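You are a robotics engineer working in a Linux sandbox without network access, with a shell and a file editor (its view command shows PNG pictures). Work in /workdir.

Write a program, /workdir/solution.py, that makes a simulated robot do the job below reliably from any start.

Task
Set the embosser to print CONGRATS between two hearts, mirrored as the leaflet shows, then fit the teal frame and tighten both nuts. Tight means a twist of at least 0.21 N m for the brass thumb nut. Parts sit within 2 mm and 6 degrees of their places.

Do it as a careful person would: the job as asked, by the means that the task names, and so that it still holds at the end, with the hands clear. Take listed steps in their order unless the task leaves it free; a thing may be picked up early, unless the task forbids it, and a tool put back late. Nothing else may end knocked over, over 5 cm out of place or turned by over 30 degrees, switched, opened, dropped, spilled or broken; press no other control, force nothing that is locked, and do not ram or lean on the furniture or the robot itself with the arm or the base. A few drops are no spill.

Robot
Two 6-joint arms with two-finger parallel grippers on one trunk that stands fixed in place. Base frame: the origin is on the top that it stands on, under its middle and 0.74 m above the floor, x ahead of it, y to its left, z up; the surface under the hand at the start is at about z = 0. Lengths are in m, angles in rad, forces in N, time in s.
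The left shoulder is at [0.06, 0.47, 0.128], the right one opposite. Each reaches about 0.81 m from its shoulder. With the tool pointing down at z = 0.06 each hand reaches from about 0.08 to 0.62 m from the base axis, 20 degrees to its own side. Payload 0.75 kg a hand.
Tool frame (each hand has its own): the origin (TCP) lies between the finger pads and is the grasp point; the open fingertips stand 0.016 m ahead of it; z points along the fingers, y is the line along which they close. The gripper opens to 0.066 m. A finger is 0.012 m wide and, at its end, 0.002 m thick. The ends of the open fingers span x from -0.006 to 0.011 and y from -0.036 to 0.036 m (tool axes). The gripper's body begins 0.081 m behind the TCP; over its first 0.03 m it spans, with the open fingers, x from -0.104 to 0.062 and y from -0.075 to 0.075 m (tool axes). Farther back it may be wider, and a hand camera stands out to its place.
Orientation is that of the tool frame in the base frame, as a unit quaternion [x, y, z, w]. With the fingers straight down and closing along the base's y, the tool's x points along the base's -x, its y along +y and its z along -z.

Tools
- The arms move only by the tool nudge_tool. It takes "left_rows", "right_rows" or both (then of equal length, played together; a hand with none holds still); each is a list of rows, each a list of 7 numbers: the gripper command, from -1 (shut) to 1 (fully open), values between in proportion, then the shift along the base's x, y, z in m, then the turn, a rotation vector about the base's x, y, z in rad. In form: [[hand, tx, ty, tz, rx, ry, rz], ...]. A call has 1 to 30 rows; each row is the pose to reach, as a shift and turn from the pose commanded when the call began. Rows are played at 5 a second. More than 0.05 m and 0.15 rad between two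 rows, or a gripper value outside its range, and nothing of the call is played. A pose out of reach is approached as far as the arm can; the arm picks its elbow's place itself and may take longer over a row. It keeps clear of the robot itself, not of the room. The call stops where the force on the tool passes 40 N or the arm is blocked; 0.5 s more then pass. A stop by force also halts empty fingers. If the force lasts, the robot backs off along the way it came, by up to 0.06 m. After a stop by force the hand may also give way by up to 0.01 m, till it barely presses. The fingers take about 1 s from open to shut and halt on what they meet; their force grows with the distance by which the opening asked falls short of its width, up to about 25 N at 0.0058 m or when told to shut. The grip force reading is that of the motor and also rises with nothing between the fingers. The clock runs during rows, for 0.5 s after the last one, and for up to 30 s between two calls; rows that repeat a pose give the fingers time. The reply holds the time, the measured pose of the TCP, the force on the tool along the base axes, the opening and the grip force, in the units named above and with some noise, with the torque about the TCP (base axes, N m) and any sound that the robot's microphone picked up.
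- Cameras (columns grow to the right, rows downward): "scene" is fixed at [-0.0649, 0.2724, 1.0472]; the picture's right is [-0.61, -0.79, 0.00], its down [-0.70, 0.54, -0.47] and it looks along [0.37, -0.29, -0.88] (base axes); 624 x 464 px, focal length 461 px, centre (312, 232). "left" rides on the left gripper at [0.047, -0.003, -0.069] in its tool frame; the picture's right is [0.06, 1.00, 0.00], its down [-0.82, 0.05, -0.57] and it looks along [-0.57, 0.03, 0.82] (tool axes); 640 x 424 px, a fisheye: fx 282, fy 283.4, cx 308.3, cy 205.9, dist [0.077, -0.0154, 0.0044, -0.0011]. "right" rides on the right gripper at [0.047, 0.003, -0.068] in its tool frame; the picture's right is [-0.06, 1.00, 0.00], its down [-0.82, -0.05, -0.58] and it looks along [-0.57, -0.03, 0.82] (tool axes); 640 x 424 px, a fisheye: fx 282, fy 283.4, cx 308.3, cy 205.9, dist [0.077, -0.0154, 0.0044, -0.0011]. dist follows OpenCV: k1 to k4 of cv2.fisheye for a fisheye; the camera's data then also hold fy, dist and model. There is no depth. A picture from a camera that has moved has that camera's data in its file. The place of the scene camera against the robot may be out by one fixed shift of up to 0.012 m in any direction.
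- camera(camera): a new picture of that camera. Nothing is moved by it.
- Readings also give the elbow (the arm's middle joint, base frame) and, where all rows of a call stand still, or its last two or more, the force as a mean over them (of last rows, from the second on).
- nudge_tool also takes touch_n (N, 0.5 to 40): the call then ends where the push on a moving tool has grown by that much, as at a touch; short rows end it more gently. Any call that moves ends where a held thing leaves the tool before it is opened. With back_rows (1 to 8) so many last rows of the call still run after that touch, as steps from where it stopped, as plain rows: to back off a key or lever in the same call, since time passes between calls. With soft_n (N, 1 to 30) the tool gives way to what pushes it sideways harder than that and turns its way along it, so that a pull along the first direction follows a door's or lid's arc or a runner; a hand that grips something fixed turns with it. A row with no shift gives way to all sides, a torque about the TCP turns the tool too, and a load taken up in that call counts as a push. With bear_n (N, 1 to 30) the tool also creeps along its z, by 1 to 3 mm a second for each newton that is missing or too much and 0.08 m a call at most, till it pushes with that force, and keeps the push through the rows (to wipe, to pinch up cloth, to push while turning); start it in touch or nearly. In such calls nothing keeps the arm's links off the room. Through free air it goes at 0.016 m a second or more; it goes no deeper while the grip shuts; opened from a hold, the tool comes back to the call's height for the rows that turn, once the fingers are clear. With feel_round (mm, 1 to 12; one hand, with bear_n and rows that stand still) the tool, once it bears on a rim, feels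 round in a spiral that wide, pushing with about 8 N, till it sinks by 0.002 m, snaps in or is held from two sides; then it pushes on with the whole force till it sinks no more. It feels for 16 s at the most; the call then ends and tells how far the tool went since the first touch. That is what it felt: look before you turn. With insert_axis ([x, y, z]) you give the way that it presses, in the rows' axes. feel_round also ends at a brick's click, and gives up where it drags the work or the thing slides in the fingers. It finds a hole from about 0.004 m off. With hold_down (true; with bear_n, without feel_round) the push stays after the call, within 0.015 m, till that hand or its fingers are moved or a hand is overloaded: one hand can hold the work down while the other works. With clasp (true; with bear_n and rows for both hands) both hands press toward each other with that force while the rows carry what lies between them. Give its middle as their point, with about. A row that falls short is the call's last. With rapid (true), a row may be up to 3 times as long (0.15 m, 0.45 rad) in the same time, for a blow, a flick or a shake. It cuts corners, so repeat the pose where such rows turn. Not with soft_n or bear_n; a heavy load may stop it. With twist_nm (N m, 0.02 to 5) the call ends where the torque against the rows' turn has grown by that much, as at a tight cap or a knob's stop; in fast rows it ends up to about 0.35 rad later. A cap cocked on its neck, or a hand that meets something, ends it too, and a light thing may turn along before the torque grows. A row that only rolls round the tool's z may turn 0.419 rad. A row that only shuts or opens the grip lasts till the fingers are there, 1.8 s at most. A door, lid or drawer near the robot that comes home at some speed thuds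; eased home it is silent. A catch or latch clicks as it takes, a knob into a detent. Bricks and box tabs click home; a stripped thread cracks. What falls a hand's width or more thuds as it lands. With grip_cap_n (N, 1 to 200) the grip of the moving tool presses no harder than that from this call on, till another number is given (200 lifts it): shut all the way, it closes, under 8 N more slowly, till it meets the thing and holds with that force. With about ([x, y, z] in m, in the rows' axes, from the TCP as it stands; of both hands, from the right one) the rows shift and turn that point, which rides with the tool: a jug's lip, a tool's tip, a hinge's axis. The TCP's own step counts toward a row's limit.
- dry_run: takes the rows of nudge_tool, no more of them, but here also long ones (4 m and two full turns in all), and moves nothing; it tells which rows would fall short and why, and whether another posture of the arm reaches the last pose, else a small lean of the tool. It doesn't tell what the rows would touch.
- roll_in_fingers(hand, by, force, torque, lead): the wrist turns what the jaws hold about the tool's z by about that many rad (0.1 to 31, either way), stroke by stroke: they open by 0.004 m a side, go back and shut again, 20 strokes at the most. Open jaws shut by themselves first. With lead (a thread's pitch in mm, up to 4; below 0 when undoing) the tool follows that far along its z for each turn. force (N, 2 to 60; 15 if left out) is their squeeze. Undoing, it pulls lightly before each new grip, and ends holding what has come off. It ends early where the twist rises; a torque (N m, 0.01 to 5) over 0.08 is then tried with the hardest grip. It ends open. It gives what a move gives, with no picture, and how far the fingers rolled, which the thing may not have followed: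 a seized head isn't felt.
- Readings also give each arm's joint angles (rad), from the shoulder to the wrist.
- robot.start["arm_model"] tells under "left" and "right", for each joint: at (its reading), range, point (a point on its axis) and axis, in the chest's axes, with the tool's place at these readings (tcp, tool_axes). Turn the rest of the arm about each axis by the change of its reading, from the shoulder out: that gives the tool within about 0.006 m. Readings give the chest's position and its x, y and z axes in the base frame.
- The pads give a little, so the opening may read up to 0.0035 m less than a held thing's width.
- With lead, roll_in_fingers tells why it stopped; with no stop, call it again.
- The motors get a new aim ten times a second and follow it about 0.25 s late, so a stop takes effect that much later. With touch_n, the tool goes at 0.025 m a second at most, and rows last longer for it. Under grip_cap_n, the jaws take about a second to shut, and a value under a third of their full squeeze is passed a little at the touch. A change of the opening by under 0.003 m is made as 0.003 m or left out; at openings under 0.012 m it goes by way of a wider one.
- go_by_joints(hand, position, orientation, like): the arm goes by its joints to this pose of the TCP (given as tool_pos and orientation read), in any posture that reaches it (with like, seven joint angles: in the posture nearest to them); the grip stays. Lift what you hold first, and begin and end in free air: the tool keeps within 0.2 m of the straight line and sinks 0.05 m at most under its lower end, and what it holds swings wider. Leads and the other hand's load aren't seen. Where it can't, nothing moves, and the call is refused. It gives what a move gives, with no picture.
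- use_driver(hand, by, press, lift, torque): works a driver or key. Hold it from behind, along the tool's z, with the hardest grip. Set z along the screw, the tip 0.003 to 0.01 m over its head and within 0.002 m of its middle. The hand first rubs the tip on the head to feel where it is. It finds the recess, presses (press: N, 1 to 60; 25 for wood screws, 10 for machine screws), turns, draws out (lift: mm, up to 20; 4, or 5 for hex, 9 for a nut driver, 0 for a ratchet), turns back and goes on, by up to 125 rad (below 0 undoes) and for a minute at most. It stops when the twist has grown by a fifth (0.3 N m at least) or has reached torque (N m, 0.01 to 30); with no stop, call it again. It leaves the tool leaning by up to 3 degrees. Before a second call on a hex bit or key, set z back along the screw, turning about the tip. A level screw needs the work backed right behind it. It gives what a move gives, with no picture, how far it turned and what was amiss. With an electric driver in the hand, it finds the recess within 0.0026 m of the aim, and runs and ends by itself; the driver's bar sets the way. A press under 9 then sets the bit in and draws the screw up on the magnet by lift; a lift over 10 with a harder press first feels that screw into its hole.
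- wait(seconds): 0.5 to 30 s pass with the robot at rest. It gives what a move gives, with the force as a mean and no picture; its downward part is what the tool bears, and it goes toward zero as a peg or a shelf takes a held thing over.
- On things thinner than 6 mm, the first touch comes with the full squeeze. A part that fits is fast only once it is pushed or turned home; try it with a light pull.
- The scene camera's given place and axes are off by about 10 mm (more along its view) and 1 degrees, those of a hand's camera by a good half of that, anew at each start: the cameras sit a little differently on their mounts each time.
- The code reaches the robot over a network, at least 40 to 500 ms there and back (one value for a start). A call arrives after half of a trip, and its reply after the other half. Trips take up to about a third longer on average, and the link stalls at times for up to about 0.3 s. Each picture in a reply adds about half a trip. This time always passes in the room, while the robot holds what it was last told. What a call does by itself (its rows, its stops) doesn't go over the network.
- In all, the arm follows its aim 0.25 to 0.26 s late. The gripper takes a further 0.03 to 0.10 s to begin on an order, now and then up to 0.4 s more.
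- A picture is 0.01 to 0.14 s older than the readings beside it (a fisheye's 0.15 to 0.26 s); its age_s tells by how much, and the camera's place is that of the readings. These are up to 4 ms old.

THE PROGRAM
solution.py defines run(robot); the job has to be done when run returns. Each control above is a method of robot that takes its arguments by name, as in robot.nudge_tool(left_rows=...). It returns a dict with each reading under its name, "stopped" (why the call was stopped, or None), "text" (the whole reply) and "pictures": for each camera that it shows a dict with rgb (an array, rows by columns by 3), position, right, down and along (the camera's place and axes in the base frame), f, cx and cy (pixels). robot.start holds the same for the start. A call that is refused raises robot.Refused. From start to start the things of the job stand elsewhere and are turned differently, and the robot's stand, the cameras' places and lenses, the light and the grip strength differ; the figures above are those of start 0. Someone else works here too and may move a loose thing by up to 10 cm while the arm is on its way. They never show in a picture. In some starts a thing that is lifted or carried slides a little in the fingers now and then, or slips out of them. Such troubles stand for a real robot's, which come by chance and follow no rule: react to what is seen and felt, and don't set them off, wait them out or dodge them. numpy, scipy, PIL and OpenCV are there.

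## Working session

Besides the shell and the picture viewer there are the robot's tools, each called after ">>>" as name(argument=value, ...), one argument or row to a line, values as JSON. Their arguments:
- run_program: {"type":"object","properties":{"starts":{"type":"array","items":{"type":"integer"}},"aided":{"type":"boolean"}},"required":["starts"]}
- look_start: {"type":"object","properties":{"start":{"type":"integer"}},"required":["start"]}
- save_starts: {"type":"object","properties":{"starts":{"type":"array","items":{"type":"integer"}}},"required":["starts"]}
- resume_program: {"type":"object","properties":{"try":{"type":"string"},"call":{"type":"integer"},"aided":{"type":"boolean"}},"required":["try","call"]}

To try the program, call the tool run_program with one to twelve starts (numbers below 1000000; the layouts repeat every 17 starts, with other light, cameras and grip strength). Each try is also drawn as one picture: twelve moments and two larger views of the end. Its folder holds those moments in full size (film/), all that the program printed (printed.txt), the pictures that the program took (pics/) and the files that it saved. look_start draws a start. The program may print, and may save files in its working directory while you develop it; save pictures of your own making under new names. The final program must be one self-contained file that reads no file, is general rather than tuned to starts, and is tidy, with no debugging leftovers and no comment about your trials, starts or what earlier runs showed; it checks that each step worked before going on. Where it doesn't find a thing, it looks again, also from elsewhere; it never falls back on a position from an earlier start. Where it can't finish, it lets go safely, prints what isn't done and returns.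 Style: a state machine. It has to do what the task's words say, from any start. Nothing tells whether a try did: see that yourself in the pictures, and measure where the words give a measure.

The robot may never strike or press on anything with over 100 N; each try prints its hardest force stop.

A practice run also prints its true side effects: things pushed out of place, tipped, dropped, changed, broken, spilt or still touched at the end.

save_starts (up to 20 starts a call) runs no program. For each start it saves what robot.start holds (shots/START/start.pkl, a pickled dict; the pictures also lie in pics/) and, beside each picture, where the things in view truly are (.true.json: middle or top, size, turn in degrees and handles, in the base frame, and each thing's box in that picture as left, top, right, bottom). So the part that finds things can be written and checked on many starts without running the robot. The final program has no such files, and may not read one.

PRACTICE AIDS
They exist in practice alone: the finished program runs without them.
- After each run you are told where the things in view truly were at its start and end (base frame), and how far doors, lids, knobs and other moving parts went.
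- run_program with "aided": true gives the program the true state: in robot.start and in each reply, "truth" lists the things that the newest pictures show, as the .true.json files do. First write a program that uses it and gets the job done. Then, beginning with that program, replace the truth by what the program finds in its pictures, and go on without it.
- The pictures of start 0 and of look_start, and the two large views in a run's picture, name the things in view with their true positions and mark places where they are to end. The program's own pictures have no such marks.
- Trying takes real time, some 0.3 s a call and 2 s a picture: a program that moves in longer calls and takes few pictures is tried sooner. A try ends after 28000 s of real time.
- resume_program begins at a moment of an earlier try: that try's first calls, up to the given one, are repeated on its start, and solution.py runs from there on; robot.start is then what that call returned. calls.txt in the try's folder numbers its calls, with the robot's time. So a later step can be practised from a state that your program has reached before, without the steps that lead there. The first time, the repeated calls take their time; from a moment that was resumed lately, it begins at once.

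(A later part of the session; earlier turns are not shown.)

```bash
cd /workdir; cat src/h_steps.py src/i_job.py src/z_run.py
```

```text
# ---------------------------------------------------------------- the steps, and how to grip for them

HOVER = 45 * MM


class Step:
    """One part to be fitted.

    homes: the poses on the rail that count; mouth: how far above its home it begins to engage;
    key points: those that have to be within the slack of their places by then.
    """

    def __init__(self, name, kind, homes, mouth, key_points, slack):
        self.name, self.kind, self.homes = name, kind, homes
        self.mouth, self.key_points, self.slack = mouth, np.array(key_points), slack
        self.part, self.done, self.tries = None, False, 0


def list_steps():
    half_turns = [np.eye(4), flat(0, 0, math.pi)]
    steps = [Step(f"tile {index + 1} ({'heart' if letter == '♥' else letter})", letter,
                  [pocket(index) @ turn for turn in half_turns[:1 + (letter in SAME_UPSIDE_DOWN)]],
                  RAIL_TOP - POCKET_FLOOR, mm(*itertools.product((-9, 9), (-14, 14))), 0.5 * MM)
             for index, letter in enumerate(WORD)]
    steps.append(Step("the frame", "frame", [shift(z=RAIL_TOP) @ turn for turn in half_turns],
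                      STUD_TOP - RAIL_TOP, mm((-143, 0), (143, 0)), 0.55 * MM))
    for side, x in (("right", STUD_X), ("left", -STUD_X)):
        steps.append(Step(f"the {side} nut", "nut",
                          [flat(x, 0, turn, RAIL_TOP + FRAME_HEIGHT) for turn in np.arange(12) * 30 * DEG],
                          STUD_TOP - RAIL_TOP - FRAME_HEIGHT, mm((0, 0)), 0.5 * MM))
    return steps


class Jaws:
    """How a kind of part is gripped: its width, the openings to come with, where the pads go, and from which sides."""

    def __init__(self, width, openings, height, offset, turns):
        self.width, self.openings = width * MM, mm(*openings)
        self.height, self.offset, self.turns = height * MM, offset * MM, np.array(turns) * DEG

    def holds(self, leans):
        """The poses of the tool in the part's axes, each with its lean about the line that the fingers close on."""
        for lean, turn in itertools.product(leans, self.turns):
            yield flat(0, 0, turn, self.height + abs(lean) * 6 * MM) @ pose(rot(Y_AXIS * lean)) @ \
                shift(self.offset, 0, 12 * MM) @ DOWN, lean


TILE_JAWS = Jaws(18.5, (38, 32, 27), 15, 2.5, (0, 90, 180, 270))
JAWS = {"frame": Jaws(44, (58, 52), 6.5, 2.5, (0, 180)), "nut": Jaws(28, (46, 40, 35), 10, 0, range(0, 360, 20))}


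class Grip:
    def __init__(self, arm, q, hold, opening, direct, cost):
        self.arm, self.q, self.hold, self.opening, self.direct, self.cost = arm, q, hold, opening, direct, cost


def strain(q):
    """A cost for a nearly straight elbow, and for a wrist that is rolled nearly to its stop."""
    return 12 * max(0.85 - q[2], 0) + 3 * max(abs(q[5]) - 2.8, 0)


def best_home(scene, step, arm, hold):
    """The cost of fitting a part that is held so, and the home to take it to; None if the arm cannot.
    The camera should look along the rail: over its empty pockets, or from its end."""
    options = []
    for home in step.homes:
        q = arm.solve(scene.rail.pose() @ home @ hold)
        heading = yaw_of(home @ hold @ DOWN)
        if q is not None and (step.kind == "nut" or abs(math.sin(heading)) < 0.3):
            wanted = math.pi if step.kind == "nut" and home[0, 3] > 0 else 0
            options.append((strain(q) + abs(wrap(heading - wanted)), home))
    return min(options, key=lambda option: option[0], default=None)


def plan_grip(scene, step, T, but, leans=(0, 12, -12, 23, -23, 34, -34), shun=()):
    """The best grip on a part that stands at T. A direct one takes it home; any other takes it to a better place."""
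    jaws, best = JAWS.get(step.kind, TILE_JAWS), None
    for arm in scene.arms:
        room = Room(scene, arm, but, alone=True)
        for hold, lean in jaws.holds(np.array(leans) * DEG):
            if best and best.cost < 12 + 8 * abs(lean) and lean:
                break
            q = arm.solve(T @ hold, roll_slack=0.13)
            if q is None:
                continue
            finish = best_home(scene, step, arm, hold) if not lean else None
            cost = strain(q) + 8 * abs(lean) + (finish[0] if finish else 12)
            cost += 0.15 * abs(q[5] - arm.q[5]) + sum(
                15 for tool in shun if np.linalg.norm(gap(tool, arm.tool_at(q)) * [1, 1, 1, 0.02, 0.02, 0.02]) < 0.008)
            if best and cost > best.cost:
                continue
            way = [arm.tool_at(joints) for joints in np.linspace(q, room.lifted(q, HOVER), 4)]
            for rank, opening in enumerate(jaws.openings):
                clearance = room.clearance(way, opening)
                total = cost + 0.6 * rank + 0.5 * max(7 - clearance / MM, 0) + 4 * max(2.5 - clearance / MM, 0)
                if clearance > 0 and (best is None or total < best.cost):
                    best = Grip(arm, q, hold, opening, finish is not None, total)
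    return best


def plan_relay(scene, step, arm, part):
    """A free place on the table where the arm can set the part down, and from which a direct grip takes it home."""
    room, hold = Room(scene, arm, [part]), inv(part.local)
    opening = JAWS.get(step.kind, TILE_JAWS).openings[1]
    spots = np.array([(x, y, 0.005) for x in np.arange(0.14, 0.5, 0.015) for y in np.arange(-0.35, 0.12, 0.015)])
    spots = spots[np.linalg.norm((spots - arm.shoulder)[:, :2], axis=1) < 0.66]
    costs = np.linalg.norm(spots - part.position(), axis=1) + 10 * np.maximum(0.05 - room.distances(spots), 0)
    for other in scene.arms:
        costs += 4 * np.maximum(np.linalg.norm((spots - other.shoulder)[:, :2], axis=1) - 0.55, 0)
    found = []
    for spot in spots[np.argsort(costs)[:240:3]]:
        for turn in np.array([0, 45, -45, 90, -90, 135, -135, 180]) * DEG:
            T = flat(*spot[:2], yaw_of(part.pose()) + turn)
            q = arm.solve(T @ hold)
            if q is None or strain(q) > 2 or room.clearance([T @ hold, shift(z=HOVER) @ T @ hold], opening) < 8 * MM:
                continue
            grip = plan_grip(scene, step, T, [part], leans=(0,))
            if grip and grip.direct:
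                found.append((grip.cost + strain(q) + 0.2 * abs(turn), T))
                if found[-1][0] < 2 or len(found) > 12:
                    return min(found, key=lambda entry: entry[0])[1]
    return min(found, key=lambda entry: entry[0])[1] if found else None


# ---------------------------------------------------------------- the job

State = enum.Enum("State", "FIND_RAIL SURVEY CHOOSE SEARCH APPROACH GRASP RELAY CARRY SEAT RELEASE TIGHTEN "
                           "CHECK RECOVER FINISH DONE")

OVERVIEWS = [(0.39, -0.17, 0.36), (0.33, -0.15, 0.3), (0.33, -0.3, 0.33), (0.3, -0.05, 0.33), (0.42, -0.22, 0.3)]
LOOKOUTS = {"right": [(0.3, -0.15), (0.18, -0.08), (0.07, -0.2), (0.2, -0.33), (0.3, -0.52), (0.38, -0.4),
                      (0.52, -0.48)],
            "left": [(0.36, -0.05), (0.48, 0.1), (0.35, 0.15), (0.22, 0.1), (0.1, 0.12)]}


class Job:
    """The state machine: each state is a method that gives the next state."""

    def __init__(self, robot):
        self.robot, self.scene = robot, Scene(robot)
        self.right, self.left = self.scene.arms
        self.steps = list_steps()
        self.state = State.FIND_RAIL
        self.step = self.part = self.grip = self.home = None
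        self.arm = self.right
        self.parked = set()
        self.surveyed = False
        self.lookouts, self.search_round = [], 0
        self.last_seen = None
        self.shunned = []                   # poses of the tool at which a grip has failed
        self.mishaps = 0
        self.trouble = None

    def run(self):
        while self.state is not State.DONE:
            try:
                self.state = getattr(self, self.state.name.lower())()
            except (Interrupted, self.robot.Refused) as reason:
                print(f"{self.state.name}: {reason}")
                self.state = State.DONE if self.state is State.FINISH else State.RECOVER

    def give_up(self, trouble):
        self.trouble = trouble
        return State.FINISH

    # -- moving about

    def room(self, arm=None):
        return Room(self.scene, arm or self.arm)

    def holding(self):
        return self.part is not None and self.part.carrier is self.arm

    def travel(self, arm, q):
        if q is None:
            raise Interrupted(f"the {arm.side} arm cannot reach")
        self.parked.discard(arm)
        arm.follow(self.room(arm).route(q, arm.opening))

    def rise(self, arm, height=HOVER):
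        arm.follow([list(np.linspace(arm.q, self.room(arm).lifted(arm.q, height), 4)[1:])], 0.06, touching=True)

    def park(self, arm):
        if arm not in self.parked:
            self.travel(arm, arm.solve(flat(0.3, arm.shoulder[1], 0, 0.27) @ DOWN))
            self.parked.add(arm)

    def take_turn(self, arm):
        """Gives the table to one arm."""
        self.park(self.left if arm is self.right else self.right)
        self.arm = arm

    def look_from_afar(self, arm, target, distance, yaws=(0,)):
        q = self.room(arm).vantage(np.array([*target[:2], 0]), distance, yaws)
        if q is None:
            return None
        self.travel(arm, q)
        view = self.scene.observe(arm)
        if self.scene.rail and not self.scene.leaflet:
            self.scene.find_leaflet(view)
        return view

    # -- finding things

    def find_rail(self):
        """Finds the rail, the frame and the leaflet: at first, and again if one of them has been moved."""
        scene, found = self.scene, set()
        if not self.holding():
            self.take_turn(self.right)
        for x, y, distance in OVERVIEWS:
            view = self.look_from_afar(self.arm, (x, y), distance)
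            if view is None:
                continue
            if scene.frame and scene.frame.carrier or scene.frame in view.seen or scene.find_frame(view):
                found.add("frame")
            if scene.rail in view.seen or "frame" in found and scene.find_rail(view):
                found.add("rail")
            if len(found) == 2 and not scene.leaflet:
                scene.find_leaflet(view)
            if len(found) == 2 and scene.leaflet:
                return State.CHOOSE if self.surveyed else State.SURVEY
        return self.give_up("the rail, the frame or the leaflet was not found")

    def survey(self):
        for arm in self.scene.arms:
            self.take_turn(arm)
            for target in LOOKOUTS[arm.side]:
                view = self.look_from_afar(arm, target, 0.27)
                if view:
                    self.scene.track(view, self.scene.leaflet)
                    self.scene.find_clutter(view)
        self.surveyed = True
        return State.CHOOSE

    def search(self):
        """Looks for the step's part from one more place: near where it was last seen, then farther, then closer up."""
        if not self.lookouts:
            self.search_round += 1
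            if self.search_round > 3:
                return self.give_up(f"the part for {self.step.name} was not found")
            jitter = (self.search_round - 1) * 0.05 * np.array([(-1) ** self.search_round, 1])
            self.lookouts = [target + jitter for side in LOOKOUTS.values() for target in side]
            if self.last_seen is not None:
                self.lookouts += [self.last_seen[:2] + 0.07 * np.array(way) for way in
                                  ((0, 0), (1, 0), (-1, 0), (0, 1), (0, -1))]
                self.lookouts.sort(key=lambda target: np.linalg.norm(target - self.last_seen[:2]))
        target = self.lookouts.pop(0)
        self.take_turn(self.left if target[1] > 0.03 else self.right)
        yaws = np.roll([0, -1.2, 1.2], 1 - self.search_round)
        self.look_from_afar(self.arm, target, 0.22 if self.search_round == 1 else 0.18, yaws)
        return State.CHOOSE

    # -- fetching

    def choose(self):
        scene = self.scene
        if self.holding():
            return State.CARRY if self.grip.direct else State.RELAY
        step = next((step for step in self.steps if not step.done), None)
        if step is None:
            return State.CHECK
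        if step is not self.step:
            self.step, self.last_seen, self.shunned = step, None, []
        if step.tries > 12:
            return self.give_up(f"{step.name} could not be fitted")
        parts = [scene.frame] if step.kind == "frame" else [part for part in scene.loose() if part.kind == step.kind]
        if not parts:
            return State.SEARCH
        self.lookouts, self.search_round = [], 0
        home = apply(scene.rail.pose(), step.homes[0][:3, 3])
        plans = [(plan_grip(scene, step, part.pose(), [part], shun=self.shunned), part) for part in parts]
        plans = [(grip.cost + 3 * np.linalg.norm(part.position() - home), grip, part) for grip, part in plans if grip]
        if not plans:
            return self.give_up(f"the part for {step.name} cannot be gripped where it is")
        _, self.grip, self.part = min(plans, key=lambda plan: plan[0])
        return State.APPROACH

    def approach(self):
        """Hovers over the part, and makes sure that it is still there."""
        grip, part = self.grip, self.part
        self.take_turn(grip.arm)
        self.step.tries += 0.5
        self.last_seen = part.position()
        grip.arm.set_opening(grip.opening)
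        self.travel(grip.arm, self.room().lifted(grip.q, HOVER))
        view = self.scene.observe(grip.arm)
        if part not in view.seen:
            if part is self.scene.frame:
                return State.FIND_RAIL
            self.scene.forget(part)
            return State.CHOOSE
        if part.kind != self.step.kind:
            return State.CHOOSE
        q = grip.arm.solve(part.pose() @ grip.hold, grip.q, roll_slack=0.13)
        if q is None or np.abs(q - grip.q).max() > 0.15 or np.linalg.norm(part.position() - self.last_seen) > 0.015 or \
                Room(self.scene, grip.arm, [part]).clearance([grip.arm.tool_at(q)], grip.opening) < 0:
            return State.CHOOSE
        grip.q = q
        return State.GRASP

    def grasp(self):
        arm, part, step = self.arm, self.part, self.step
        step.tries += 0.5
        goal = arm.tool_at(self.grip.q)
        self.shunned.append(goal)
        arm.follow([list(np.linspace(arm.q, self.room().lifted(self.grip.q, 0.02), 3)[1:]), [self.grip.q]], 0.05)
        if np.linalg.norm(gap(arm.pose(), goal)[:3]) > 1.2 * MM:
            arm.settle(goal, 1.2 * MM)
        arm.set_opening(0)
        if abs(arm.opening - JAWS.get(step.kind, TILE_JAWS).width + 1.5 * MM) > 3.5 * MM:
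            arm.set_opening(self.grip.opening)
            self.rise(arm)
            return State.CHOOSE
        self.shunned.pop()
        # the pads centre the part between them and square it up
        local = inv(arm.pose()) @ part.pose()
        square = inv(self.grip.hold)
        pitch = rotvec(local[:3, :3] @ square[:3, :3].T)[1]
        local = pose(rot(Y_AXIS * pitch) @ square[:3, :3], local[:3, 3] * (1, 0, 1))
        sides = adjoint(inv(pose(local[:3, :3])))
        part.put(arm.pose() @ local, sides @ spread(*mm(1, 0.4, 1), 0.008, 0.015, 0.008) @ sides.T, arm)
        self.rise(arm)
        return State.CHOOSE

    def relay(self):
        """Sets the part down where it can be gripped in the way that fitting it needs."""
        arm, part = self.arm, self.part
        spot = plan_relay(self.scene, self.step, arm, part)
        if spot is None:
            return self.give_up(f"there is no free place to set down the part for {self.step.name}")
        q = arm.solve(spot @ inv(part.local))
        self.travel(arm, self.room().lifted(q, HOVER))
        self.scene.observe(arm)
        if self.room().distances(apply(spot, [5 * MM * UP]))[0] < 0.025:
            self.step.tries += 0.5
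            return State.RELAY
        self.set_down(spot)
        return State.CHOOSE

    def set_down(self, spot):
        arm, part = self.arm, self.part
        arm.glide(shift(z=5 * MM) @ spot @ inv(part.local))
        arm.glide(shift(z=-1 * MM) @ spot @ inv(part.local), 0.02, touching=True)
        T = part.pose()
        arm.set_opening(JAWS.get(self.step.kind, TILE_JAWS).openings[1])
        part.put(flat(*T[:2, 3], yaw_of(T)), on_table(2 * MM, 0.05))
        self.rise(arm)

    # -- fitting

    def place(self, height):
        """The pose of the part at some height over its home."""
        return self.scene.rail.pose() @ shift(z=height) @ self.home

    def height(self):
        """How high the part's highest key point is over its home."""
        points = np.c_[self.step.key_points, np.zeros(len(self.step.key_points))]
        return apply(inv(self.place(0)) @ self.part.pose(), points)[:, 2].max()

    def carry(self):
        arm, part, step, scene = self.arm, self.part, self.step, self.scene
        finish = best_home(scene, step, arm, inv(part.local))
        if finish is None:
            self.grip.direct = False
            return State.RELAY
        self.home = finish[1]
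        q = arm.solve(self.place(step.mouth) @ inv(part.local))
        self.travel(arm, q if q is None else self.room().lifted(q, 0.03))
        view = scene.observe(arm)
        if not any(scene.rail in (thing, thing.carrier) for thing in view.seen):
            step.tries += 1
            return State.FIND_RAIL
        return State.SEAT

    def line_up(self, offset):
        """Trims the wrist until the shoulder alone would take the part into the mouth."""
        arm, step = self.arm, self.step
        for _ in range(8):
            goal = self.place(step.mouth) @ shift(*offset)
            if step.kind == "nut":
                goal[:3, :3] = self.part.pose()[:3, :3]
            turns, (x, y, _, yaw) = arm.fine_step(self.part.pose(), goal)
            points = step.key_points @ goal[:2, :2].T
            misses = ((x, y) + yaw * points[:, ::-1] * (-1, 1)) @ goal[:2, :2]
            if np.abs(misses).max() < step.slack:
                return True
            if np.abs(turns[arm.WRIST]).max() > 0.03:
                return False
            arm.turn_joints(turns, arm.WRIST)
        return np.abs(misses).max() < 2 * step.slack

    def sink_to(self, height):
        """Moves the part up or down by the shoulder alone, which keeps it in line."""
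        arm = self.arm
        lever = (adjoint(shift(*-self.part.position())) @ arm.chain(arm.q)[1])[2, 1]
        arm.turn_joints(np.eye(6)[1] * (height - self.height()) / lever, arm.SHOULDER)

    def seat(self):
        arm, part, step, scene = self.arm, self.part, self.step, self.scene
        step.tries += 0.5
        for attempt in range(10):
            arm.glide(self.place(step.mouth + 4 * MM) @ inv(part.local), 0.04)
            scene.observe(arm)
            offset = 0.25 * MM * max(attempt - 1, 0) ** 0.7 * np.array([math.cos(2.4 * attempt), math.sin(2.4 * attempt)])
            if self.height() < step.mouth + 1 * MM or not self.line_up(offset):
                continue
            if step.kind == "nut":
                self.sink_to(step.mouth - 3 * MM)
                return State.TIGHTEN
            for depth in (3.5 * MM, 5 * MM):
                self.sink_to(step.mouth - depth)
                if part is scene.frame:
                    scene.observe(arm)
                if self.height() < step.mouth - 2.2 * MM:
                    return State.RELEASE
            scene.rail.doubt(on_table(0.5 * MM, 0.004))
            self.sink_to(step.mouth + 4 * MM)
        self.grip.direct = False
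        self.rise(arm)
        return State.RELAY

    def release(self):
        """Lowers the engaged part all the way, lets go, and looks whether it is home."""
        arm, part, step, scene = self.arm, self.part, self.step, self.scene
        if step.mouth > 0.01:
            arm.glide(self.place(1 * MM) @ inv(part.local), 0.015, touching=True)
        self.sink_to(0)
        arm.set_opening(JAWS.get(step.kind, TILE_JAWS).openings[1])
        scene.rail.doubt(on_table(0.5 * MM, 0.004))
        part.put(self.place(0), spread(*mm(0.6, 0.6, 0.3), 0.005, 0.005, 0.03), scene.rail)
        self.rise(arm)
        view = scene.observe(arm)
        if part is not scene.frame:
            scene.track(view, part, anyhow(2 * MM, 0.08))
        if part in view.seen and self.height() < 1.5 * MM:
            step.part, step.done = part, True
        else:
            scene.forget(part)
        return State.CHOOSE

    def tighten(self):
        arm, part, step, scene = self.arm, self.part, self.step, self.scene
        for _ in range(8):
            reply = arm.roll(by=12.5, lead=1.0, torque=0.33)
            say(reply["text"].split("left_tool_pos")[0][:600], "|", reply["text"].split("chest axes")[-1][50:], "|", reply["stopped"], arm.q, arm.opening)
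            if part.carrier is arm:
                part.put(self.place(step.mouth - 2 * MM), spread(*mm(0.3, 0.3, 3), 0.005, 0.005, 0.001), scene.rail)
            part.doubt(spread(*mm(0.1, 0.1, 3), 0.001, 0.001, 0.001))
            scene.rail.doubt(on_table(1 * MM, 0.01))
            scene.observe(arm)
            say("   nut height", self.height(), "tool", pose_to_step(inv(self.place(0)) @ arm.pose()) * 1e3, "rail", scene.rail.position(), yaw_of(scene.rail.pose()))
            if "twist" in reply["text"] and self.height() < 2 * MM:
                break
        step.part, step.done = part, True
        arm.set_opening(0.046)
        self.rise(arm)
        return State.CHOOSE

    def check(self):
        return State.FINISH

    # -- when things go wrong

    def recover(self):
        """After a stop: notes whether the part is still in the fingers, and gets the hand into free air."""
        arm, part = self.arm, self.part
        self.mishaps += 1
        if self.mishaps > 25:
            return self.give_up("too many moves were stopped")
        if self.holding() and arm.opening < JAWS.get(part.kind, TILE_JAWS).width - 6 * MM:
            self.last_seen = part.position()
            self.scene.forget(part)
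        if arm.pose()[2, 3] < 0.09:
            self.rise(arm)
        return State.CHOOSE if self.surveyed else State.FIND_RAIL

    def finish(self):
        for step in self.steps:
            if not step.done:
                print(f"not done: {step.name}")
        if self.trouble:
            print(self.trouble)
        return State.DONE


def run(robot):
    Job(robot).run()
```

```bash
cd /workdir; cat dev/rec.py dev/rp.py dev/lib.py dev/build.sh dev/x2.py
```

```text
# ---- development harness
import pickle, time, traceback, sys, os, io
np.set_printoptions(precision=1, suppress=True, linewidth=200)
class Recorder:
    def __init__(s, robot):
        s._r = robot; s.start = robot.start; s.Refused = robot.Refused; s.log = [("start", {}, robot.start)]; s.clock = 0; s.n = 0; s.now = robot.start.get("truth", [])
    def __getattr__(s, name):
        f = getattr(s._r, name)
        def call(**k):
            r = f(**k); s.clock = r.get("clock", s.clock); s.n += 1; s.last = r
            c = dict(r); c["pictures"] = {n: {**p, "rgb": cv2.imencode(".png", p["rgb"])[1]} for n, p in r.get("pictures", {}).items()}
            s.log.append((name, k, c))
            if r.get("truth"): s.now = r["truth"]
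            return r
        return call
    def save(s): pickle.dump(s.log, open("log.pkl", "wb"))
class _P(pickle.Pickler):
    def persistent_id(s, o):
        if isinstance(o, Recorder): return ("robot",)
        if isinstance(o, enum.Enum): return ("state", o.name)
        if isinstance(o, type) and globals().get(o.__name__) is o: return ("class", o.__name__)
        if id(o) in s.shared: return ("shared", s.shared[id(o)])
class _U(pickle.Unpickler):
    def persistent_load(s, p):
        return s.robot if p[0] == "robot" else State[p[1]] if p[0] == "state" else s.shared[p[1]] if p[0] == "shared" else globals()[p[1]]
def _shared(job): return [job.scene.glyphs, job.scene.templates, job.right.lens, job.left.lens] + [g.outline for g in job.scene.glyphs.values()]
def _dump(o, name, shared=()):
    p = _P(open(name, "wb")); p.shared = {id(x): i for i, x in enumerate(shared)}; p.dump(o)
def _load(name, robot, shared=()):
    u = _U(open(name, "rb")); u.robot = robot; u.shared = shared; return u.load()
def load_job(folder, n, robot): return _load(f"{folder}/ck/{n:04d}.pkl", robot, _load(f"{folder}/ck/shared.pkl", robot))
LOG = None
def say(*a): print(*a, file=LOG, flush=True)
def instrument(robot):
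    obs = Scene.observe
    def observe(s, arm):
        v = obs(s, arm)
        _dump(JOB, f"ck/p{robot.n:04d}.pkl", _shared(JOB)) if os.environ.get("CKPICS") else None
        say(f"   pic {robot.n}", arm.side, " ".join(f"{t.kind}:{f.count}/{len(f.error)}" + ("" if t in v.seen else "!") for t, f in v.attempts.items() if f), "parts", "".join(p.kind[0] if p not in v.seen else "[" + p.kind[0] + "]" for p in s.loose()),
            *(["held", pose_to_step(inv(JOB.grip.hold @ JOB.part.local) ) * 1e3] if JOB.holding() else []))
        return v
    Scene.observe = observe
    tj = Arm.turn_joints
    def turn_joints(s, step, joints):
        q = s.q; tj(s, step, joints)
        say(f"   turn {robot.n}", (step * 1e3)[joints], "got", (s.q - q) * 1e3, *(["at", pose_to_step(inv(JOB.place(0)) @ JOB.part.pose()) * 1e3] if JOB.holding() else []))
    Arm.turn_joints = turn_joints
    for st in State:
        name = st.name.lower()
        if not hasattr(Job, name): continue
        def wrapped(s, f=getattr(Job, name), name=name):
            _dump(s, f"ck/{robot.n:04d}.pkl", _shared(s)) if not os.path.exists(f"ck/{robot.n:04d}.pkl") else None
            t = time.process_time(); say(f"{robot.n} t={robot.clock:.0f} {name}", s.step.name if s.step else "", s.arm.side)
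            r = f(s)
            if name == "choose" and r is State.APPROACH: say("   grip", s.grip.arm.side, s.part.position() * 1e3, "direct", s.grip.direct, "cost %.1f" % s.grip.cost, "open", s.grip.opening, "q", [round(float(x), 2) for x in s.grip.q], "cpu %.1f" % (time.process_time() - t))
            if name == "grasp": say("   opening", s.arm.opening)
            if name == "release": say("   done", s.step.done, pose_to_step(inv(s.place(0)) @ s.part.pose()) * 1e3)
            return r
        setattr(Job, name, wrapped)
def run(robot):
    global JOB, LOG
    robot = Recorder(robot); os.makedirs("ck", exist_ok=True); LOG = open("trace.txt", "w")
    try:
        if RESUME: JOB = load_job(*RESUME, robot); robot.n = RESUME[1]
        else: JOB = Job(robot)
        _dump(_shared(JOB), "ck/shared.pkl"); instrument(robot)
        (globals().get("experiment") or Job.run)(JOB)
        print("errors", [a.error[:6] / DEG for a in JOB.scene.arms], "clock", robot.clock)
    except Exception: traceback.print_exc(file=sys.stdout)
    finally: robot.save()
RESUME = None
import re
exec(open('/workdir/dev/lib.py').read()); exec(open('/workdir/dev/rec.py').read())
class Done(BaseException): pass
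class Replay(Recorder):
    class Refused(Exception): pass
    def __init__(s, run, n=0, stop=10**9):
        s.log=pickle.load(open(f'/workdir/runs/{run}/log.pkl','rb')); s.start=s.log[0][2]; s.stop=stop; s.clock=0; s.now=[]
        m=re.findall(r'^RESUME *= *\(.*, *(\d+)\)',open(f'/workdir/runs/{run}/solution.py').read(),re.M); s.base=int(m[-1]) if m else 0; s.n=n
    def entry(s,n):
        name,k,r=s.log[n-s.base]; r=dict(r); r['pictures']={c:{**p,'rgb':cv2.imdecode(p['rgb'],1)} for c,p in r['pictures'].items()}; return name,k,r
    def __getattr__(s,name):
        def call(**k):
            s.n+=1
            if s.n>s.stop or s.n-s.base>=len(s.log): raise Done()
            nm,_,r=s.entry(s.n); assert nm==name,(s.n,nm,name); s.clock=r.get('clock',s.clock); s.now=r.get('truth',s.now); return r
        return call
def job_at(run,n):
    """the job's state just before call n is answered (n is a picture), by feeding readings"""
    cks=sorted(int(f[:4]) for f in os.listdir(f'/workdir/runs/{run}/ck') if f[0] in '01'); k=max(c for c in cks if c<n)
    R=REP.get(run) or REP.setdefault(run,Replay(run)); R.n=k; job=load_job(f'/workdir/runs/{run}',k,R)
    for i in range(k+1,n):
        nm,kw,r=R.entry(i); R.n=i
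        if nm=='camera': R.n=i-1; job.scene.observe(job.right if kw['camera']=='right' else job.left)
        else:
            for a in job.scene.arms: a.read(r) if a.side+'_rows' in kw or kw.get('hand')==a.side else None
    R.n=n-1
    return job,R,(job.right if R.entry(n)[1]['camera']=='right' else job.left)
REP={}
def show(run,n,sc=3,box=None,draw=True):
    job,R,arm=job_at(run,n); v=job.scene.observe(arm); im=big(R.entry(n)[2]['pictures'][arm.side]['rgb'],sc)
    if draw:
        for t,f in v.attempts.items(): drawfit(im,arm.lens,f,sc)
    if box: im=im[box[1]*sc:box[3]*sc,box[0]*sc:box[2]*sc].copy()
    return label(im,f'{run} {n}'),job,v
if __name__=='__main__':
    run=sys.argv[1]; sc=int(sys.argv[2]); box=eval(sys.argv[3]); cols=int(sys.argv[4])
    sheet([show(run,abs(int(n)),sc,box,int(n)>0)[0] for n in sys.argv[5:]],cols,'/workdir/dev/a.png')
import glob,os,json,pickle,sys
exec(''.join(open(f).read() for f in sorted(glob.glob('/workdir/src/*.py'))))
np.set_printoptions(precision=3,suppress=True,linewidth=190)
_L={}
def lens_of(p):
    k=(p['f'],p['cx'],p['cy'])
    if k not in _L: _L[k]=Lens(p)
    return _L[k]
def camT(p): return pose(orthonormal([p['right'],p['down'],p['along']]),p['position'])
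def toolT(r,h): return pose(Rotation.from_quat(r[h+'_orientation']).as_matrix(),r[h+'_tool_pos'])
def loadpic(f):
    d=json.load(open(f[:-4]+'.json')); d['rgb']=cv2.imread(f)[:,:,::-1].copy(); return d
def big(rgb,sc): return cv2.resize(np.ascontiguousarray(rgb[:,:,::-1]),None,fx=sc,fy=sc,interpolation=cv2.INTER_CUBIC)
def dots(im,uv,col,sc,r=1):
    for u in np.atleast_2d(uv):
        if np.all(np.abs(u)<5000): cv2.circle(im,tuple(np.round(((u+.5)*sc-.5)*16).astype(int).tolist()),r*16,col,-1,cv2.LINE_AA,4)
def drawfit(im,lens,fit,sc):
    if fit is None: return
    uv=lens.project(apply(fit.T,fit.rows[:,:3])); dots(im,uv[fit.error<1],(0,255,0),sc); dots(im,uv[fit.error>=1],(0,0,255),sc)
def sheet(ims,cols,name):
    ims=list(ims); H=max(i.shape[0] for i in ims); W=max(i.shape[1] for i in ims)
    ims=[np.pad(i,((0,H-i.shape[0]),(0,W-i.shape[1]),(0,0))) for i in ims]
    while len(ims)%cols: ims.append(np.zeros_like(ims[0]))
    cv2.imwrite(name,np.vstack([np.hstack(ims[k:k+cols]) for k in range(0,len(ims),cols)]))
def label(im,t,y=15,col=(0,255,255)): cv2.putText(im,str(t),(4,y),0,.5,col,1,cv2.LINE_AA); return im
def nominal_mount(h):
    return pose(Rotation.from_euler('xyz',[-35.08,0,86.55 if h=='left' else 93.45],True).as_matrix(),[.0471,-.0026 if h=='left' else .0026,-.0684])
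#!/bin/bash
# usage: dev/build.sh [extra files appended]
cd /workdir; cat src/*.py "$@" > solution.py; python3 -m py_compile solution.py; rm -rf __pycache__; wc -l solution.py
def experiment(job):
    if job.robot.start['right_tool_pos'][0] < 0.345 and job.robot.start['right_tool_pos'][0] > 0.3:
        for st in job.steps[:10]: st.done = True
    job.run()
```

```bash
cd /workdir; sed -n '/^35[0-9] /,$p' runs/010_start0/trace.txt | cut -c1-420 | head -70; ls runs/010_start0 runs/010_start0/ck | head -120 | tr '\n' ' '
```

```text
352 t=798 choose the right nut left
   grip right [229.2  54.5   0. ] direct True cost 0.0 open 0.046 q [1.26, 0.81, 0.99, 0.04, 1.32, 0.26] cpu 2.7
352 t=798 approach the right nut left
   pic 358 right rail:24/30! frame:25/32! ♥:51/59 parts PE[n]
358 t=821 grasp the right nut right
   opening 0.0272
363 t=832 choose the right nut right
363 t=832 carry the right nut right
   pic 365 right rail:76/105 frame:94/109 O:63/72 C:54/68 nut:34/51 parts P[E] held [ -0.7  -0.6   3.1 -20.8  12.4   0. ]
365 t=838 seat the right nut right
   pic 367 right rail:75/116 frame:98/105 O:63/72 ♥:50/62 C:48/63 nut:33/51 parts P[E] held [ -0.7  -0.7   3.1 -26.9  15.8   0. ]
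   turn 368 [  1.6 -11.5  -0.6] got [ 0.1  0.4  0.2 -0.4 -2.9  0.2] at [-1.  -0.6 15.6  6.7 -3.5  0.4]
   turn 369 [ 1.8 -8.9 -0.7] got [ 0.1 -0.4  0.1  3.1 -6.4 -0.1] at [ 0.3  0.3 15.7 10.4 -9.7 -0.9]
   turn 370 [-1.5 -2.6  0.8] got [-0.1  0.2 -0.2 -0.  -0.7 -0. ] at [  0.5   0.3  15.6  10.4 -10.4  -0.9]
   turn 371 [20.7] got [-0.1 21.6  1.3  1.2 -2.5 -0.4] at [-1.3  0.3  8.4  8.6  9.9 -1.2]
371 t=849 tighten the right nut right
clock: 940.3
 | 0]]
fingers rolled: 5.62
strokes: 7 | None [0.6 0.1 2.1 0.1 1.  3.1] 0.0655
   pic 373 right rail:12/13! frame:31/37 O:9/14! ♥:30/70! C:24/70! nut:11/62! parts PE
   nut height 0.009999999999999936 tool [   -0.9    -4.9    16.9 -3098.7  -389.5    73.9] rail [ 0.3 -0.1  0. ] -1.5732788645070024
clock: 1001.1
 | 0]]
fingers rolled: 0.017
strokes: 1
stopped: the grip shut on nothing | the grip shut on nothing [0.6 0.1 2.1 0.1 1.  3.1] 0.0386
   pic 375 right rail:13/13! frame:32/40 O:8/17! ♥:24/67! C:22/72! nut:13/45! parts PE
   nut height 0.009999999999999946 tool [    3.1   -11.6    15.7 -3094.6  -363.6    93.6] rail [ 0.3 -0.1  0. ] -1.5791842385047097
clock: 1004.1
 | 0.0, 1.0]]
fingers rolled: 0.0
strokes: 0
stopped: the jaws are shut, and hold nothing | the jaws are shut, and hold nothing [0.6 0.1 2.1 0.1 1.  3.1] 0.0386
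   pic 377 right rail:13/13! frame:33/40 O:7/16! ♥:24/67! C:25/71! nut:7/46! parts PE
   nut height 0.00999999999999995 tool [    3.1   -11.5    15.6 -3095.1  -361.7    95.7] rail [ 0.3 -0.1  0. ] -1.5772872497917634
clock: 1006.4
 | 0]]
fingers rolled: 0.0
strokes: 0
stopped: the jaws are shut, and hold nothing | the jaws are shut, and hold nothing [0.6 0.1 2.1 0.1 1.  3.1] 0.0378
   pic 379 right rail:13/13! frame:33/40 O:5/17! ♥:25/67! C:24/71! nut:7/45! parts PE
   nut height 0.009999999999999946 tool [    3.2   -11.2    15.7 -3098.4  -360.6    92.9] rail [ 0.3 -0.1  0. ] -1.5764799133430454
clock: 1009.4
 | 01, 0.0001, 1.0]]
fingers rolled: 0.0
strokes: 0
stopped: the jaws are shut, and hold nothing | the jaws are shut, and hold nothing [0.6 0.1 2.1 0.1 1.  3.1] 0.0378
   pic 381 right rail:13/13! frame:31/40 O:5/17! ♥:24/67! C:24/72! nut:5/45! parts PE
   nut height 0.009999999999999946 tool [    3.1   -11.3    15.8 -3099.9  -362.7    91.8] rail [ 0.3 -0.1  0. ] -1.575504112961713
clock: 1080.6
 | 0]]
fingers rolled: 0.052
strokes: 3 | None [0.6 0.1 2.1 0.1 1.  2.6] 0.0658
   pic 383 right rail:12/12! frame:16/17! ♥:53/57 C:8/9! nut:32/62! parts [P]E
   nut height 0.009999999999999946 tool [    3.4     0.8    19.  -2907.5 -1070.1   102.5] rail [ 0.3 -0.1  0. ] -1.566141411462016
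clock: 1165.4
 | 0]]
fingers rolled: 0.0
strokes: 1
stopped: the grip shut on nothing | the grip shut on nothing [ 0.6  0.1  2.1  0.1  1.  -1.4] 0.0389
   pic 385 right rail:12/13! frame:66/76 O:58/72 ♥:46/58 C:50/68 nut:33/53 parts PE
   nut height 0.0023985537473190065 tool [    7.9     0.9    15.1  2133.  -2259.1   -83.4] rail [ 0.3 -0.1  0. ] -1.572965457736532
clock: 1168.4
 | 0]]
fingers rolled: 0.0
strokes: 0
stopped: the jaws are shut, and hold nothing | the jaws are shut, and hold nothing [ 0.6  0.1  2.1  0.1  1.  -1.4] 0.0389
   pic 387 right rail:10/11! frame:62/70 O:61/72 ♥:49/63 C:50/68 nut:32/53! parts PE
   nut height 0.0023968485734943354 tool [    7.9     0.8    15.2  2133.  -2258.5   -81.4] rail [ 0.3 -0.1  0. ] -1.5727569382114774
runs/010_start0: calls.txt ck film film.png log.pkl pics printed.txt solution.py trace.txt  runs/010_start0/ck: 0000.pkl 0003.pkl 0028.pkl 0032.pkl 0035.pkl 0038.pkl 0041.pkl 0048.pkl 0052.pkl 0057.pkl 0061.pkl 0067.pkl 0072.pkl 0075.pkl 0079.pkl 0082.pkl 0089.pkl 0093.pkl 0096.pkl 0099.pkl 0104.pkl 0106.pkl 0112.pkl 0116.pkl 0119.pkl 0122.pkl 0124.pkl 0129.pkl 0133.pkl 0137.pkl 0140.pkl 0146.pkl 0152.pkl 0155.pkl 0158.pkl 0161.pkl 0165.pkl 0169.pkl 0172.pkl 0176.pkl 0178.pkl 0184.pkl 0188.pkl 0191.pkl 0195.pkl 0197.pkl 0204.pkl 0208.pkl 0211.pkl 0212.pkl 0213.pkl 0216.pkl 0222.pkl 0228.pkl 0231.pkl 0237.pkl 0239.pkl 0243.pkl 0247.pkl 0250.pkl 0253.pkl 0257.pkl 0259.pkl 0274.pkl 0278.pkl 0283.pkl 0286.pkl 0290.pkl 0296.pkl 0299.pkl 0303.pkl 0305.pkl 0311.pkl 0315.pkl 0320.pkl 0323.pkl 0326.pkl 0332.pkl 0337.pkl 0341.pkl 0346.pkl 0352.pkl 0358.pkl 0363.pkl 0365.pkl 0371.pkl 0389.pkl 0391.pkl 0394.pkl 0400.pkl 0403.pkl 0406.pkl 0424.pkl shared.pkl 
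```

```bash
cd /workdir; cat dev/t8.py; echo ------; cat dev/t10.py; echo -----; cat shots/0/pics/*scene.true.json 2>/dev/null | head -c 3500; ls shots
```

```text
exec(open('/workdir/dev/rp.py').read().split("if __name__")[0])
# collect close views of tiles: (letter, rgb, lens, T in camera, opening, camera mount, held)
data=[]
for run in ('008_start0','008_start2'):
    for line in open(f'runs/{run}/trace.txt'):
        m=re.match(r'\s+pic (\d+)',line)
        if not m: continue
        n=int(m[1])
        if run.endswith('2') and (60<n<150 or n>260): continue
        job,R,arm=job_at(run,n); sc=job.scene
        held=job.part if job.holding() else None
        Th=held and inv(arm.camera.pose())@held.pose(); Tn=held and inv(arm.camera.local)@inv(job.grip.hold)
        v=sc.observe(arm); pic=R.entry(n)[2]['pictures'][arm.side]
        for p in sc.parts:
            T=inv(arm.camera.pose())@p.pose()
            if p.kind!='nut' and (p is held or p in v.seen and np.linalg.norm(T[:3,3])<.21):
                data.append(dict(run=run,n=n,kind=p.kind,T=Th if p is held else T,Tn=Tn,held=p is held,pic=pic,fingers=v.fingers))
pickle.dump(data,open('dev/tiles.pkl','wb')); print([(d['n'],d['kind'],d['held']) for d in data])
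------
exec(open('/workdir/dev/rp.py').read().split("if __name__")[0])
import copy
D=[d for d in pickle.load(open('dev/tiles.pkl','rb')) if d['kind'] not in 'G' and not (d['held'] and d['n'] in (58,172,191,211))]; G={k:Glyph(k) for k in STROKES}
R=Replay('009_start0')
for n,kind,T,side in pickle.load(open('runs/009_start0/shots.pkl','rb')):
    if kind!='nut': pic=R.entry(n)[2]['pictures'][side]; D.append(dict(run='009',n=n,kind=kind,T=T,held=False,pic=pic,fingers=np.zeros((424,640),bool)))
names='ltop lfoot btop flz flx fly bx by'.split()
def basis(rows):
    p=rows[:,:3]; B=np.zeros((len(rows),len(names),3)); gl=rows[:,13]==GLYPH; z=p[:,2]; vert=np.abs(rows[:,5])>.5
    B[gl&(z>.0255),0,2]=1; B[gl&(z<.0255),1,2]=1; B[~gl&(z>.023),2,2]=1; fl=~gl&(z<.0058); B[fl&(z>.003),3,2]=1
    B[fl,4,0]=p[fl,0]/.0088; B[fl,5,1]=p[fl,1]/.0136; b=~gl&~fl; B[b,6,0]=p[b,0]/.0087; B[b,7,1]=p[b,1]/.0094
    return B
th=np.zeros(len(names)+1)
for d in D:
    d['ph']=Photo(d['pic']['rgb'],lens_of(d['pic'])); d['ph'].clear&=~d['fingers']
    if d['held']: d['T']=d['Tn']
    d['cov']=spread(*mm(1.5,.5,1.),.01,.01,.02) if d['held'] else spread(*mm(1,1,.5),.004,.004,.05); d['T0']=d['T']
    o=copy.copy(G[d['kind']].outline); o.rows=o.rows[o.rows[:,13]==GLYPH]; d['T']=fit_outline(d['ph'],o,d['T'],d['cov']).T
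for it in range(8):
    A=np.diag(1/np.r_[[1*MM]*len(names),.5]**2); A[0,0]=1e10; b=-A@th; keep=[]
    for d in D:
        o=copy.copy(G[d['kind']].outline); B0=basis(o.rows); o.rows=np.c_[o.rows,np.arange(len(B0))]; o.rows[:,:3]+=np.einsum('nkj,k->nj',B0,th[:-1]); o.boxes=[(B,lo+.0003,hi-.0004) for B,lo,hi in o.boxes]
        rows,J,place,w=edge_candidates(d['ph'],o,d['T'],3,(),1); B=B0[rows[:,14].astype(int)]
        sign=np.sign(np.sum(J[:,:3]*rows[:,6:9],1)); K=np.c_[np.einsum('nj,nkj->nk',J[:,:3],B),sign]
        miss=place-(sign*th[-1])[:,None]; width=max(1.5-.2*it,.6); pull=w/(1+(miss/width)**2)**2; k=pull.argmax(1); r=miss[np.arange(len(k)),k]; W=pull.max(1)/.4**2; r[W<1e-3]=0
        P=np.linalg.inv(d['cov']); Hpp=J.T@(W[:,None]*J)+P; Hpk=J.T@(W[:,None]*K); gp=J.T@(W*r)-P@pose_to_step(inv(d['T0'])@d['T'])
        A+=K.T@(W[:,None]*K)-Hpk.T@np.linalg.solve(Hpp,Hpk); b+=K.T@(W*r)-Hpk.T@np.linalg.solve(Hpp,gp); keep.append((Hpp,Hpk,gp)); d['fit']=Fit(d['T'],0,0,rows,np.abs(r)+(W<1e-3)*9)
    dth=np.linalg.solve(A,b); th+=dth
    for d,(Hpp,Hpk,gp) in zip(D,keep): d['T']=d['T']@step_to_pose(np.linalg.solve(Hpp,gp-Hpk@dth))
    print(dict(zip(names+['dil'],np.r_[th[:-1]*1e3,th[-1]].round(2).tolist())))
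print(np.sqrt(np.diag(np.linalg.inv(A)))*1e3)
ims=[]
for d in D:
    if d['held']:
        print(d['run'],d['n'],d['kind'],pose_to_step(inv(d['T0'])@d['T'])*1e3,d['fit'].count,len(d['fit'].error))
        im=big(d['pic']['rgb'],3); lens=d['ph'].lens; drawfit(im,lens,d['fit'],3); c=(lens.project(apply(d['T'],[0,0,.018]))*3).astype(int); ims.append(im[c[1]-170:c[1]+170,c[0]-150:c[0]+150])
sheet(ims[:15],5,'dev/a.png')
-----
{"time_s": 0.0, "things": [{"name": "embosser rail", "centre": [0.312, -0.127, 0.021], "size": [0.324, 0.056, 0.042], "yaw": -89.0, "tilt": 0, "foot_top_z": [0.0, 0.042], "box": [282, 190, 394, 278]}, {"name": "heart tile", "centre": [0.224, -0.059, 0.013], "size": [0.018, 0.027, 0.026], "yaw": 88.0, "tilt": 0, "foot_top_z": [0.0, 0.026], "box": [334, 266, 346, 281]}, {"name": "letter c tile", "centre": [0.252, 0.169, 0.013], "size": [0.018, 0.027, 0.026], "yaw": -141.0, "tilt": 0, "foot_top_z": [0.0, 0.026], "box": [250, 312, 261, 326]}, {"name": "letter o tile", "centre": [0.213, -0.189, 0.013], "size": [0.018, 0.027, 0.026], "yaw": -85.0, "tilt": 0, "foot_top_z": [0.0, 0.026], "box": [377, 241, 389, 255]}, {"name": "letter n tile", "centre": [0.226, 0.067, 0.013], "size": [0.018, 0.027, 0.026], "yaw": 113.0, "tilt": 0, "foot_top_z": [0.0, 0.026], "box": [291, 295, 305, 309]}, {"name": "letter g tile", "centre": [0.25, 0.225, 0.013], "size": [0.018, 0.027, 0.026], "yaw": -159.0, "tilt": 0, "foot_top_z": [0.0, 0.026], "box": [229, 327, 242, 342]}, {"name": "letter r tile", "centre": [0.17, -0.336, 0.013], "size": [0.018, 0.027, 0.026], "yaw": -38.0, "tilt": 0, "foot_top_z": [0.0, 0.026], "box": [431, 223, 443, 233]}, {"name": "letter a tile", "centre": [0.094, -0.205, 0.013], "size": [0.018, 0.027, 0.026], "yaw": -20.0, "tilt": 0, "foot_top_z": [0.0, 0.026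], "box": [414, 273, 427, 285]}, {"name": "letter t tile", "centre": [0.166, -0.389, 0.013], "size": [0.018, 0.027, 0.026], "yaw": -26.0, "tilt": 0, "foot_top_z": [0.0, 0.026], "box": [446, 213, 459, 224]}, {"name": "letter s tile", "centre": [0.145, -0.136, 0.013], "size": [0.018, 0.027, 0.026], "yaw": -135.0, "tilt": 0, "foot_top_z": [0.0, 0.026], "box": [381, 273, 390, 286]}, {"name": "heart tile", "centre": [0.103, 0.011, 0.013], "size": [0.018, 0.027, 0.026], "yaw": -133.0, "tilt": 0, "foot_top_z": [0.0, 0.026], "box": [345, 323, 354, 336]}, {"name": "clamp frame", "centre": [0.4, -0.142, 0.005], "size": [0.32, 0.044, 0.01], "yaw": -88.0, "tilt": 0, "foot_top_z": [0.0, 0.01], "box": [269, 169, 374, 247]}, {"name": "brass thumb nut", "centre": [0.292, 0.106, 0.009], "size": [0.028, 0.028, 0.018], "yaw": -1.0, "tilt": 0, "foot_top_z": [0.0, 0.018], "box": [262, 284, 274, 296]}, {"name": "brass thumb nut", "centre": [0.277, -0.343, 0.009], "size": [0.028, 0.028, 0.018], "yaw": -9.0, "tilt": 0, "foot_top_z": [0.0, 0.018], "box": [406, 193, 417, 204]}, {"name": "paper crimper leaflet", "centre": [0.539, 0.475, 0.133], "size": [0.42, 0.193, 0.265], "yaw": -90.0, "tilt": 0, "foot_top_z": [0.0, 0.265], "box": [0, 179, 178, 390]}, {"name": "hand wheel", "centre": [0.403, 0.475, 0.014], "size": [0.052, 0.052, 0.027], "yaw": 90.0, "tilt": 0, "foot_top_z": [0.0, 0.027], "box": [90, 333, 116, 357]}]}0
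1
10
11
12
13
14
15
16
2
3
4
5
6
7
8
9
```

```bash
cd /workdir; grep -n "nut" runs/010_start2/trace.txt | cut -c1-200 | head -60; grep -n "nut" runs/010_start5/trace.txt | cut -c1-200 | head -20;  python3 dev/rp.py 010_start0 4 "(200,60,440,330)" 2 -358 -365 358 365
```

```text
281:313 t=621 approach the right nut right
283:316 t=628 grasp the right nut right
285:322 t=639 choose the right nut right
286:322 t=639 carry the right nut right
287:   pic 325 right rail:91/121 frame:69/81 C:63/68 ♥:22/28 O:68/75 nut:37/52 parts [E]P held [ 1.3  1.7  1.8 -0.1 -5.1  0. ]
288:325 t=648 seat the right nut right
289:   pic 327 right rail:72/121 frame:71/85 C:63/66 ♥:57/61 O:68/75 nut:37/52 parts [E]P held [ 1.3  1.6  1.6 -1.9 -6.8  0. ]
292:329 t=654 tighten the right nut right
297:   pic 331 right rail:28/28! frame:18/18! ♥:36/38 nut:33/60! parts EP
298:   nut height 0.009999999999999887 tool [    0.5     1.4    24.3 -1653.7  2646.    -30.8] rail [ 0.4 -0.2  0. ] -1.7066937755579987
303:   pic 333 right rail:12/12! frame:18/20! C:6/6! ♥:47/51 nut:37/60! parts [E]P
304:   nut height 0.009999999999999891 tool [   2.4    1.9   18.5 -859.6 2992.8  -50.3] rail [ 0.4 -0.2  0. ] -1.7126624432265969
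310:   pic 335 right rail:10/10! frame:10/10! C:9/9! ♥:58/60 nut:30/53! parts EP
311:   nut height 0.009999999999999901 tool [  -1.3   -1.3   18.3 -920.9 2976.7  -62.4] rail [ 0.4 -0.2  0. ] -1.7354468662869849
317:   pic 337 right rail:13/13! frame:14/15! C:12/13! ♥:55/57 nut:36/62! parts EP
318:   nut height 0.009999999999999891 tool [  -2.2    1.3    5.5 -915.8 2986.1  -80.2] rail [ 0.4 -0.2  0. ] -1.7253744116319334
324:   pic 339 right rail:13/13! frame:14/15! C:8/9! ♥:55/57 nut:38/62! parts EP
325:   nut height 0.009999999999999898 tool [  -2.4    0.8    5.6 -938.7 2981.9  -80.7] rail [ 0.4 -0.2  0. ] -1.7224312637953363
331:   pic 341 right rail:12/12! frame:14/15! C:8/9! ♥:55/57 nut:37/61! parts EP
332:   nut height 0.009999999999999898 tool [  -2.5    0.5    5.7 -955.4 2979.4  -79.8] rail [ 0.4 -0.2  0. ] -1.7188820470905088
338:   pic 343 right rail:11/11! frame:14/15! C:8/9! ♥:54/57 nut:35/60! parts EP
339:   nut height 0.009999999999999894 tool [  -2.8    0.2    5.8 -976.7 2974.2  -79.6] rail [ 0.4 -0.2  0. ] -1.7188124405247782
345:   pic 345 right rail:13/13! frame:13/14! C:9/9! ♥:54/57 nut:34/61! parts EP
346:   nut height 0.009999999999999887 tool [  -2.9   -0.2    5.8 -997.  2970.   -72.4] rail [ 0.4 -0.2  0. ] -1.719717752436123
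347:347 t=947 choose the right nut right
348:347 t=947 search the left nut right
349:348 t=950 recover the left nut right
350:348 t=950 choose the left nut right
351:348 t=950 search the left nut right
353:350 t=956 choose the left nut right
354:350 t=956 search the left nut right
356:352 t=959 choose the left nut right
357:352 t=959 search the left nut right
359:354 t=963 choose the left nut right
360:354 t=963 search the left nut right
362:356 t=967 choose the left nut right
363:356 t=967 search the left nut right
364:   pic 358 right rail:108/111 frame:34/44 nut:52/62 parts E[P]
365:358 t=970 choose the left nut right
366:358 t=970 search the left nut right
368:360 t=973 choose the left nut right
369:360 t=973 search the left nut right
371:362 t=979 choose the left nut right
372:362 t=979 search the left nut right
374:365 t=992 choose the left nut left
375:365 t=992 search the left nut left
377:367 t=996 choose the left nut left
378:367 t=996 search the left nut left
380:369 t=999 choose the left nut left
381:369 t=999 search the left nut left
383:371 t=1002 choose the left nut left
384:371 t=1002 search the left nut left
386:374 t=1014 choose the left nut right
387:374 t=1014 search the left nut right
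389:376 t=1017 choose the left nut right
390:376 t=1017 search the left nut right
392:378 t=1020 choose the left nut right
393:378 t=1020 search the left nut right
395:380 t=1024 choose the left nut right
396:380 t=1024 search the left nut right
47:61 t=120 approach the right nut right
49:66 t=146 choose the right nut left
50:66 t=146 search the right nut left
52:68 t=149 choose the right nut left
53:68 t=149 search the right nut left
55:70 t=156 choose the right nut left
56:70 t=156 search the right nut left
58:72 t=162 choose the right nut left
59:72 t=162 search the right nut left
61:74 t=165 choose the right nut left
63:74 t=165 approach the right nut left
65:77 t=180 choose the right nut left
66:77 t=180 search the right nut left
68:79 t=183 choose the right nut left
69:79 t=183 search the right nut left
71:81 t=186 choose the right nut left
72:81 t=186 search the right nut left
74:83 t=192 choose the right nut left
75:83 t=192 search the right nut left
77:85 t=195 choose the right nut left
```

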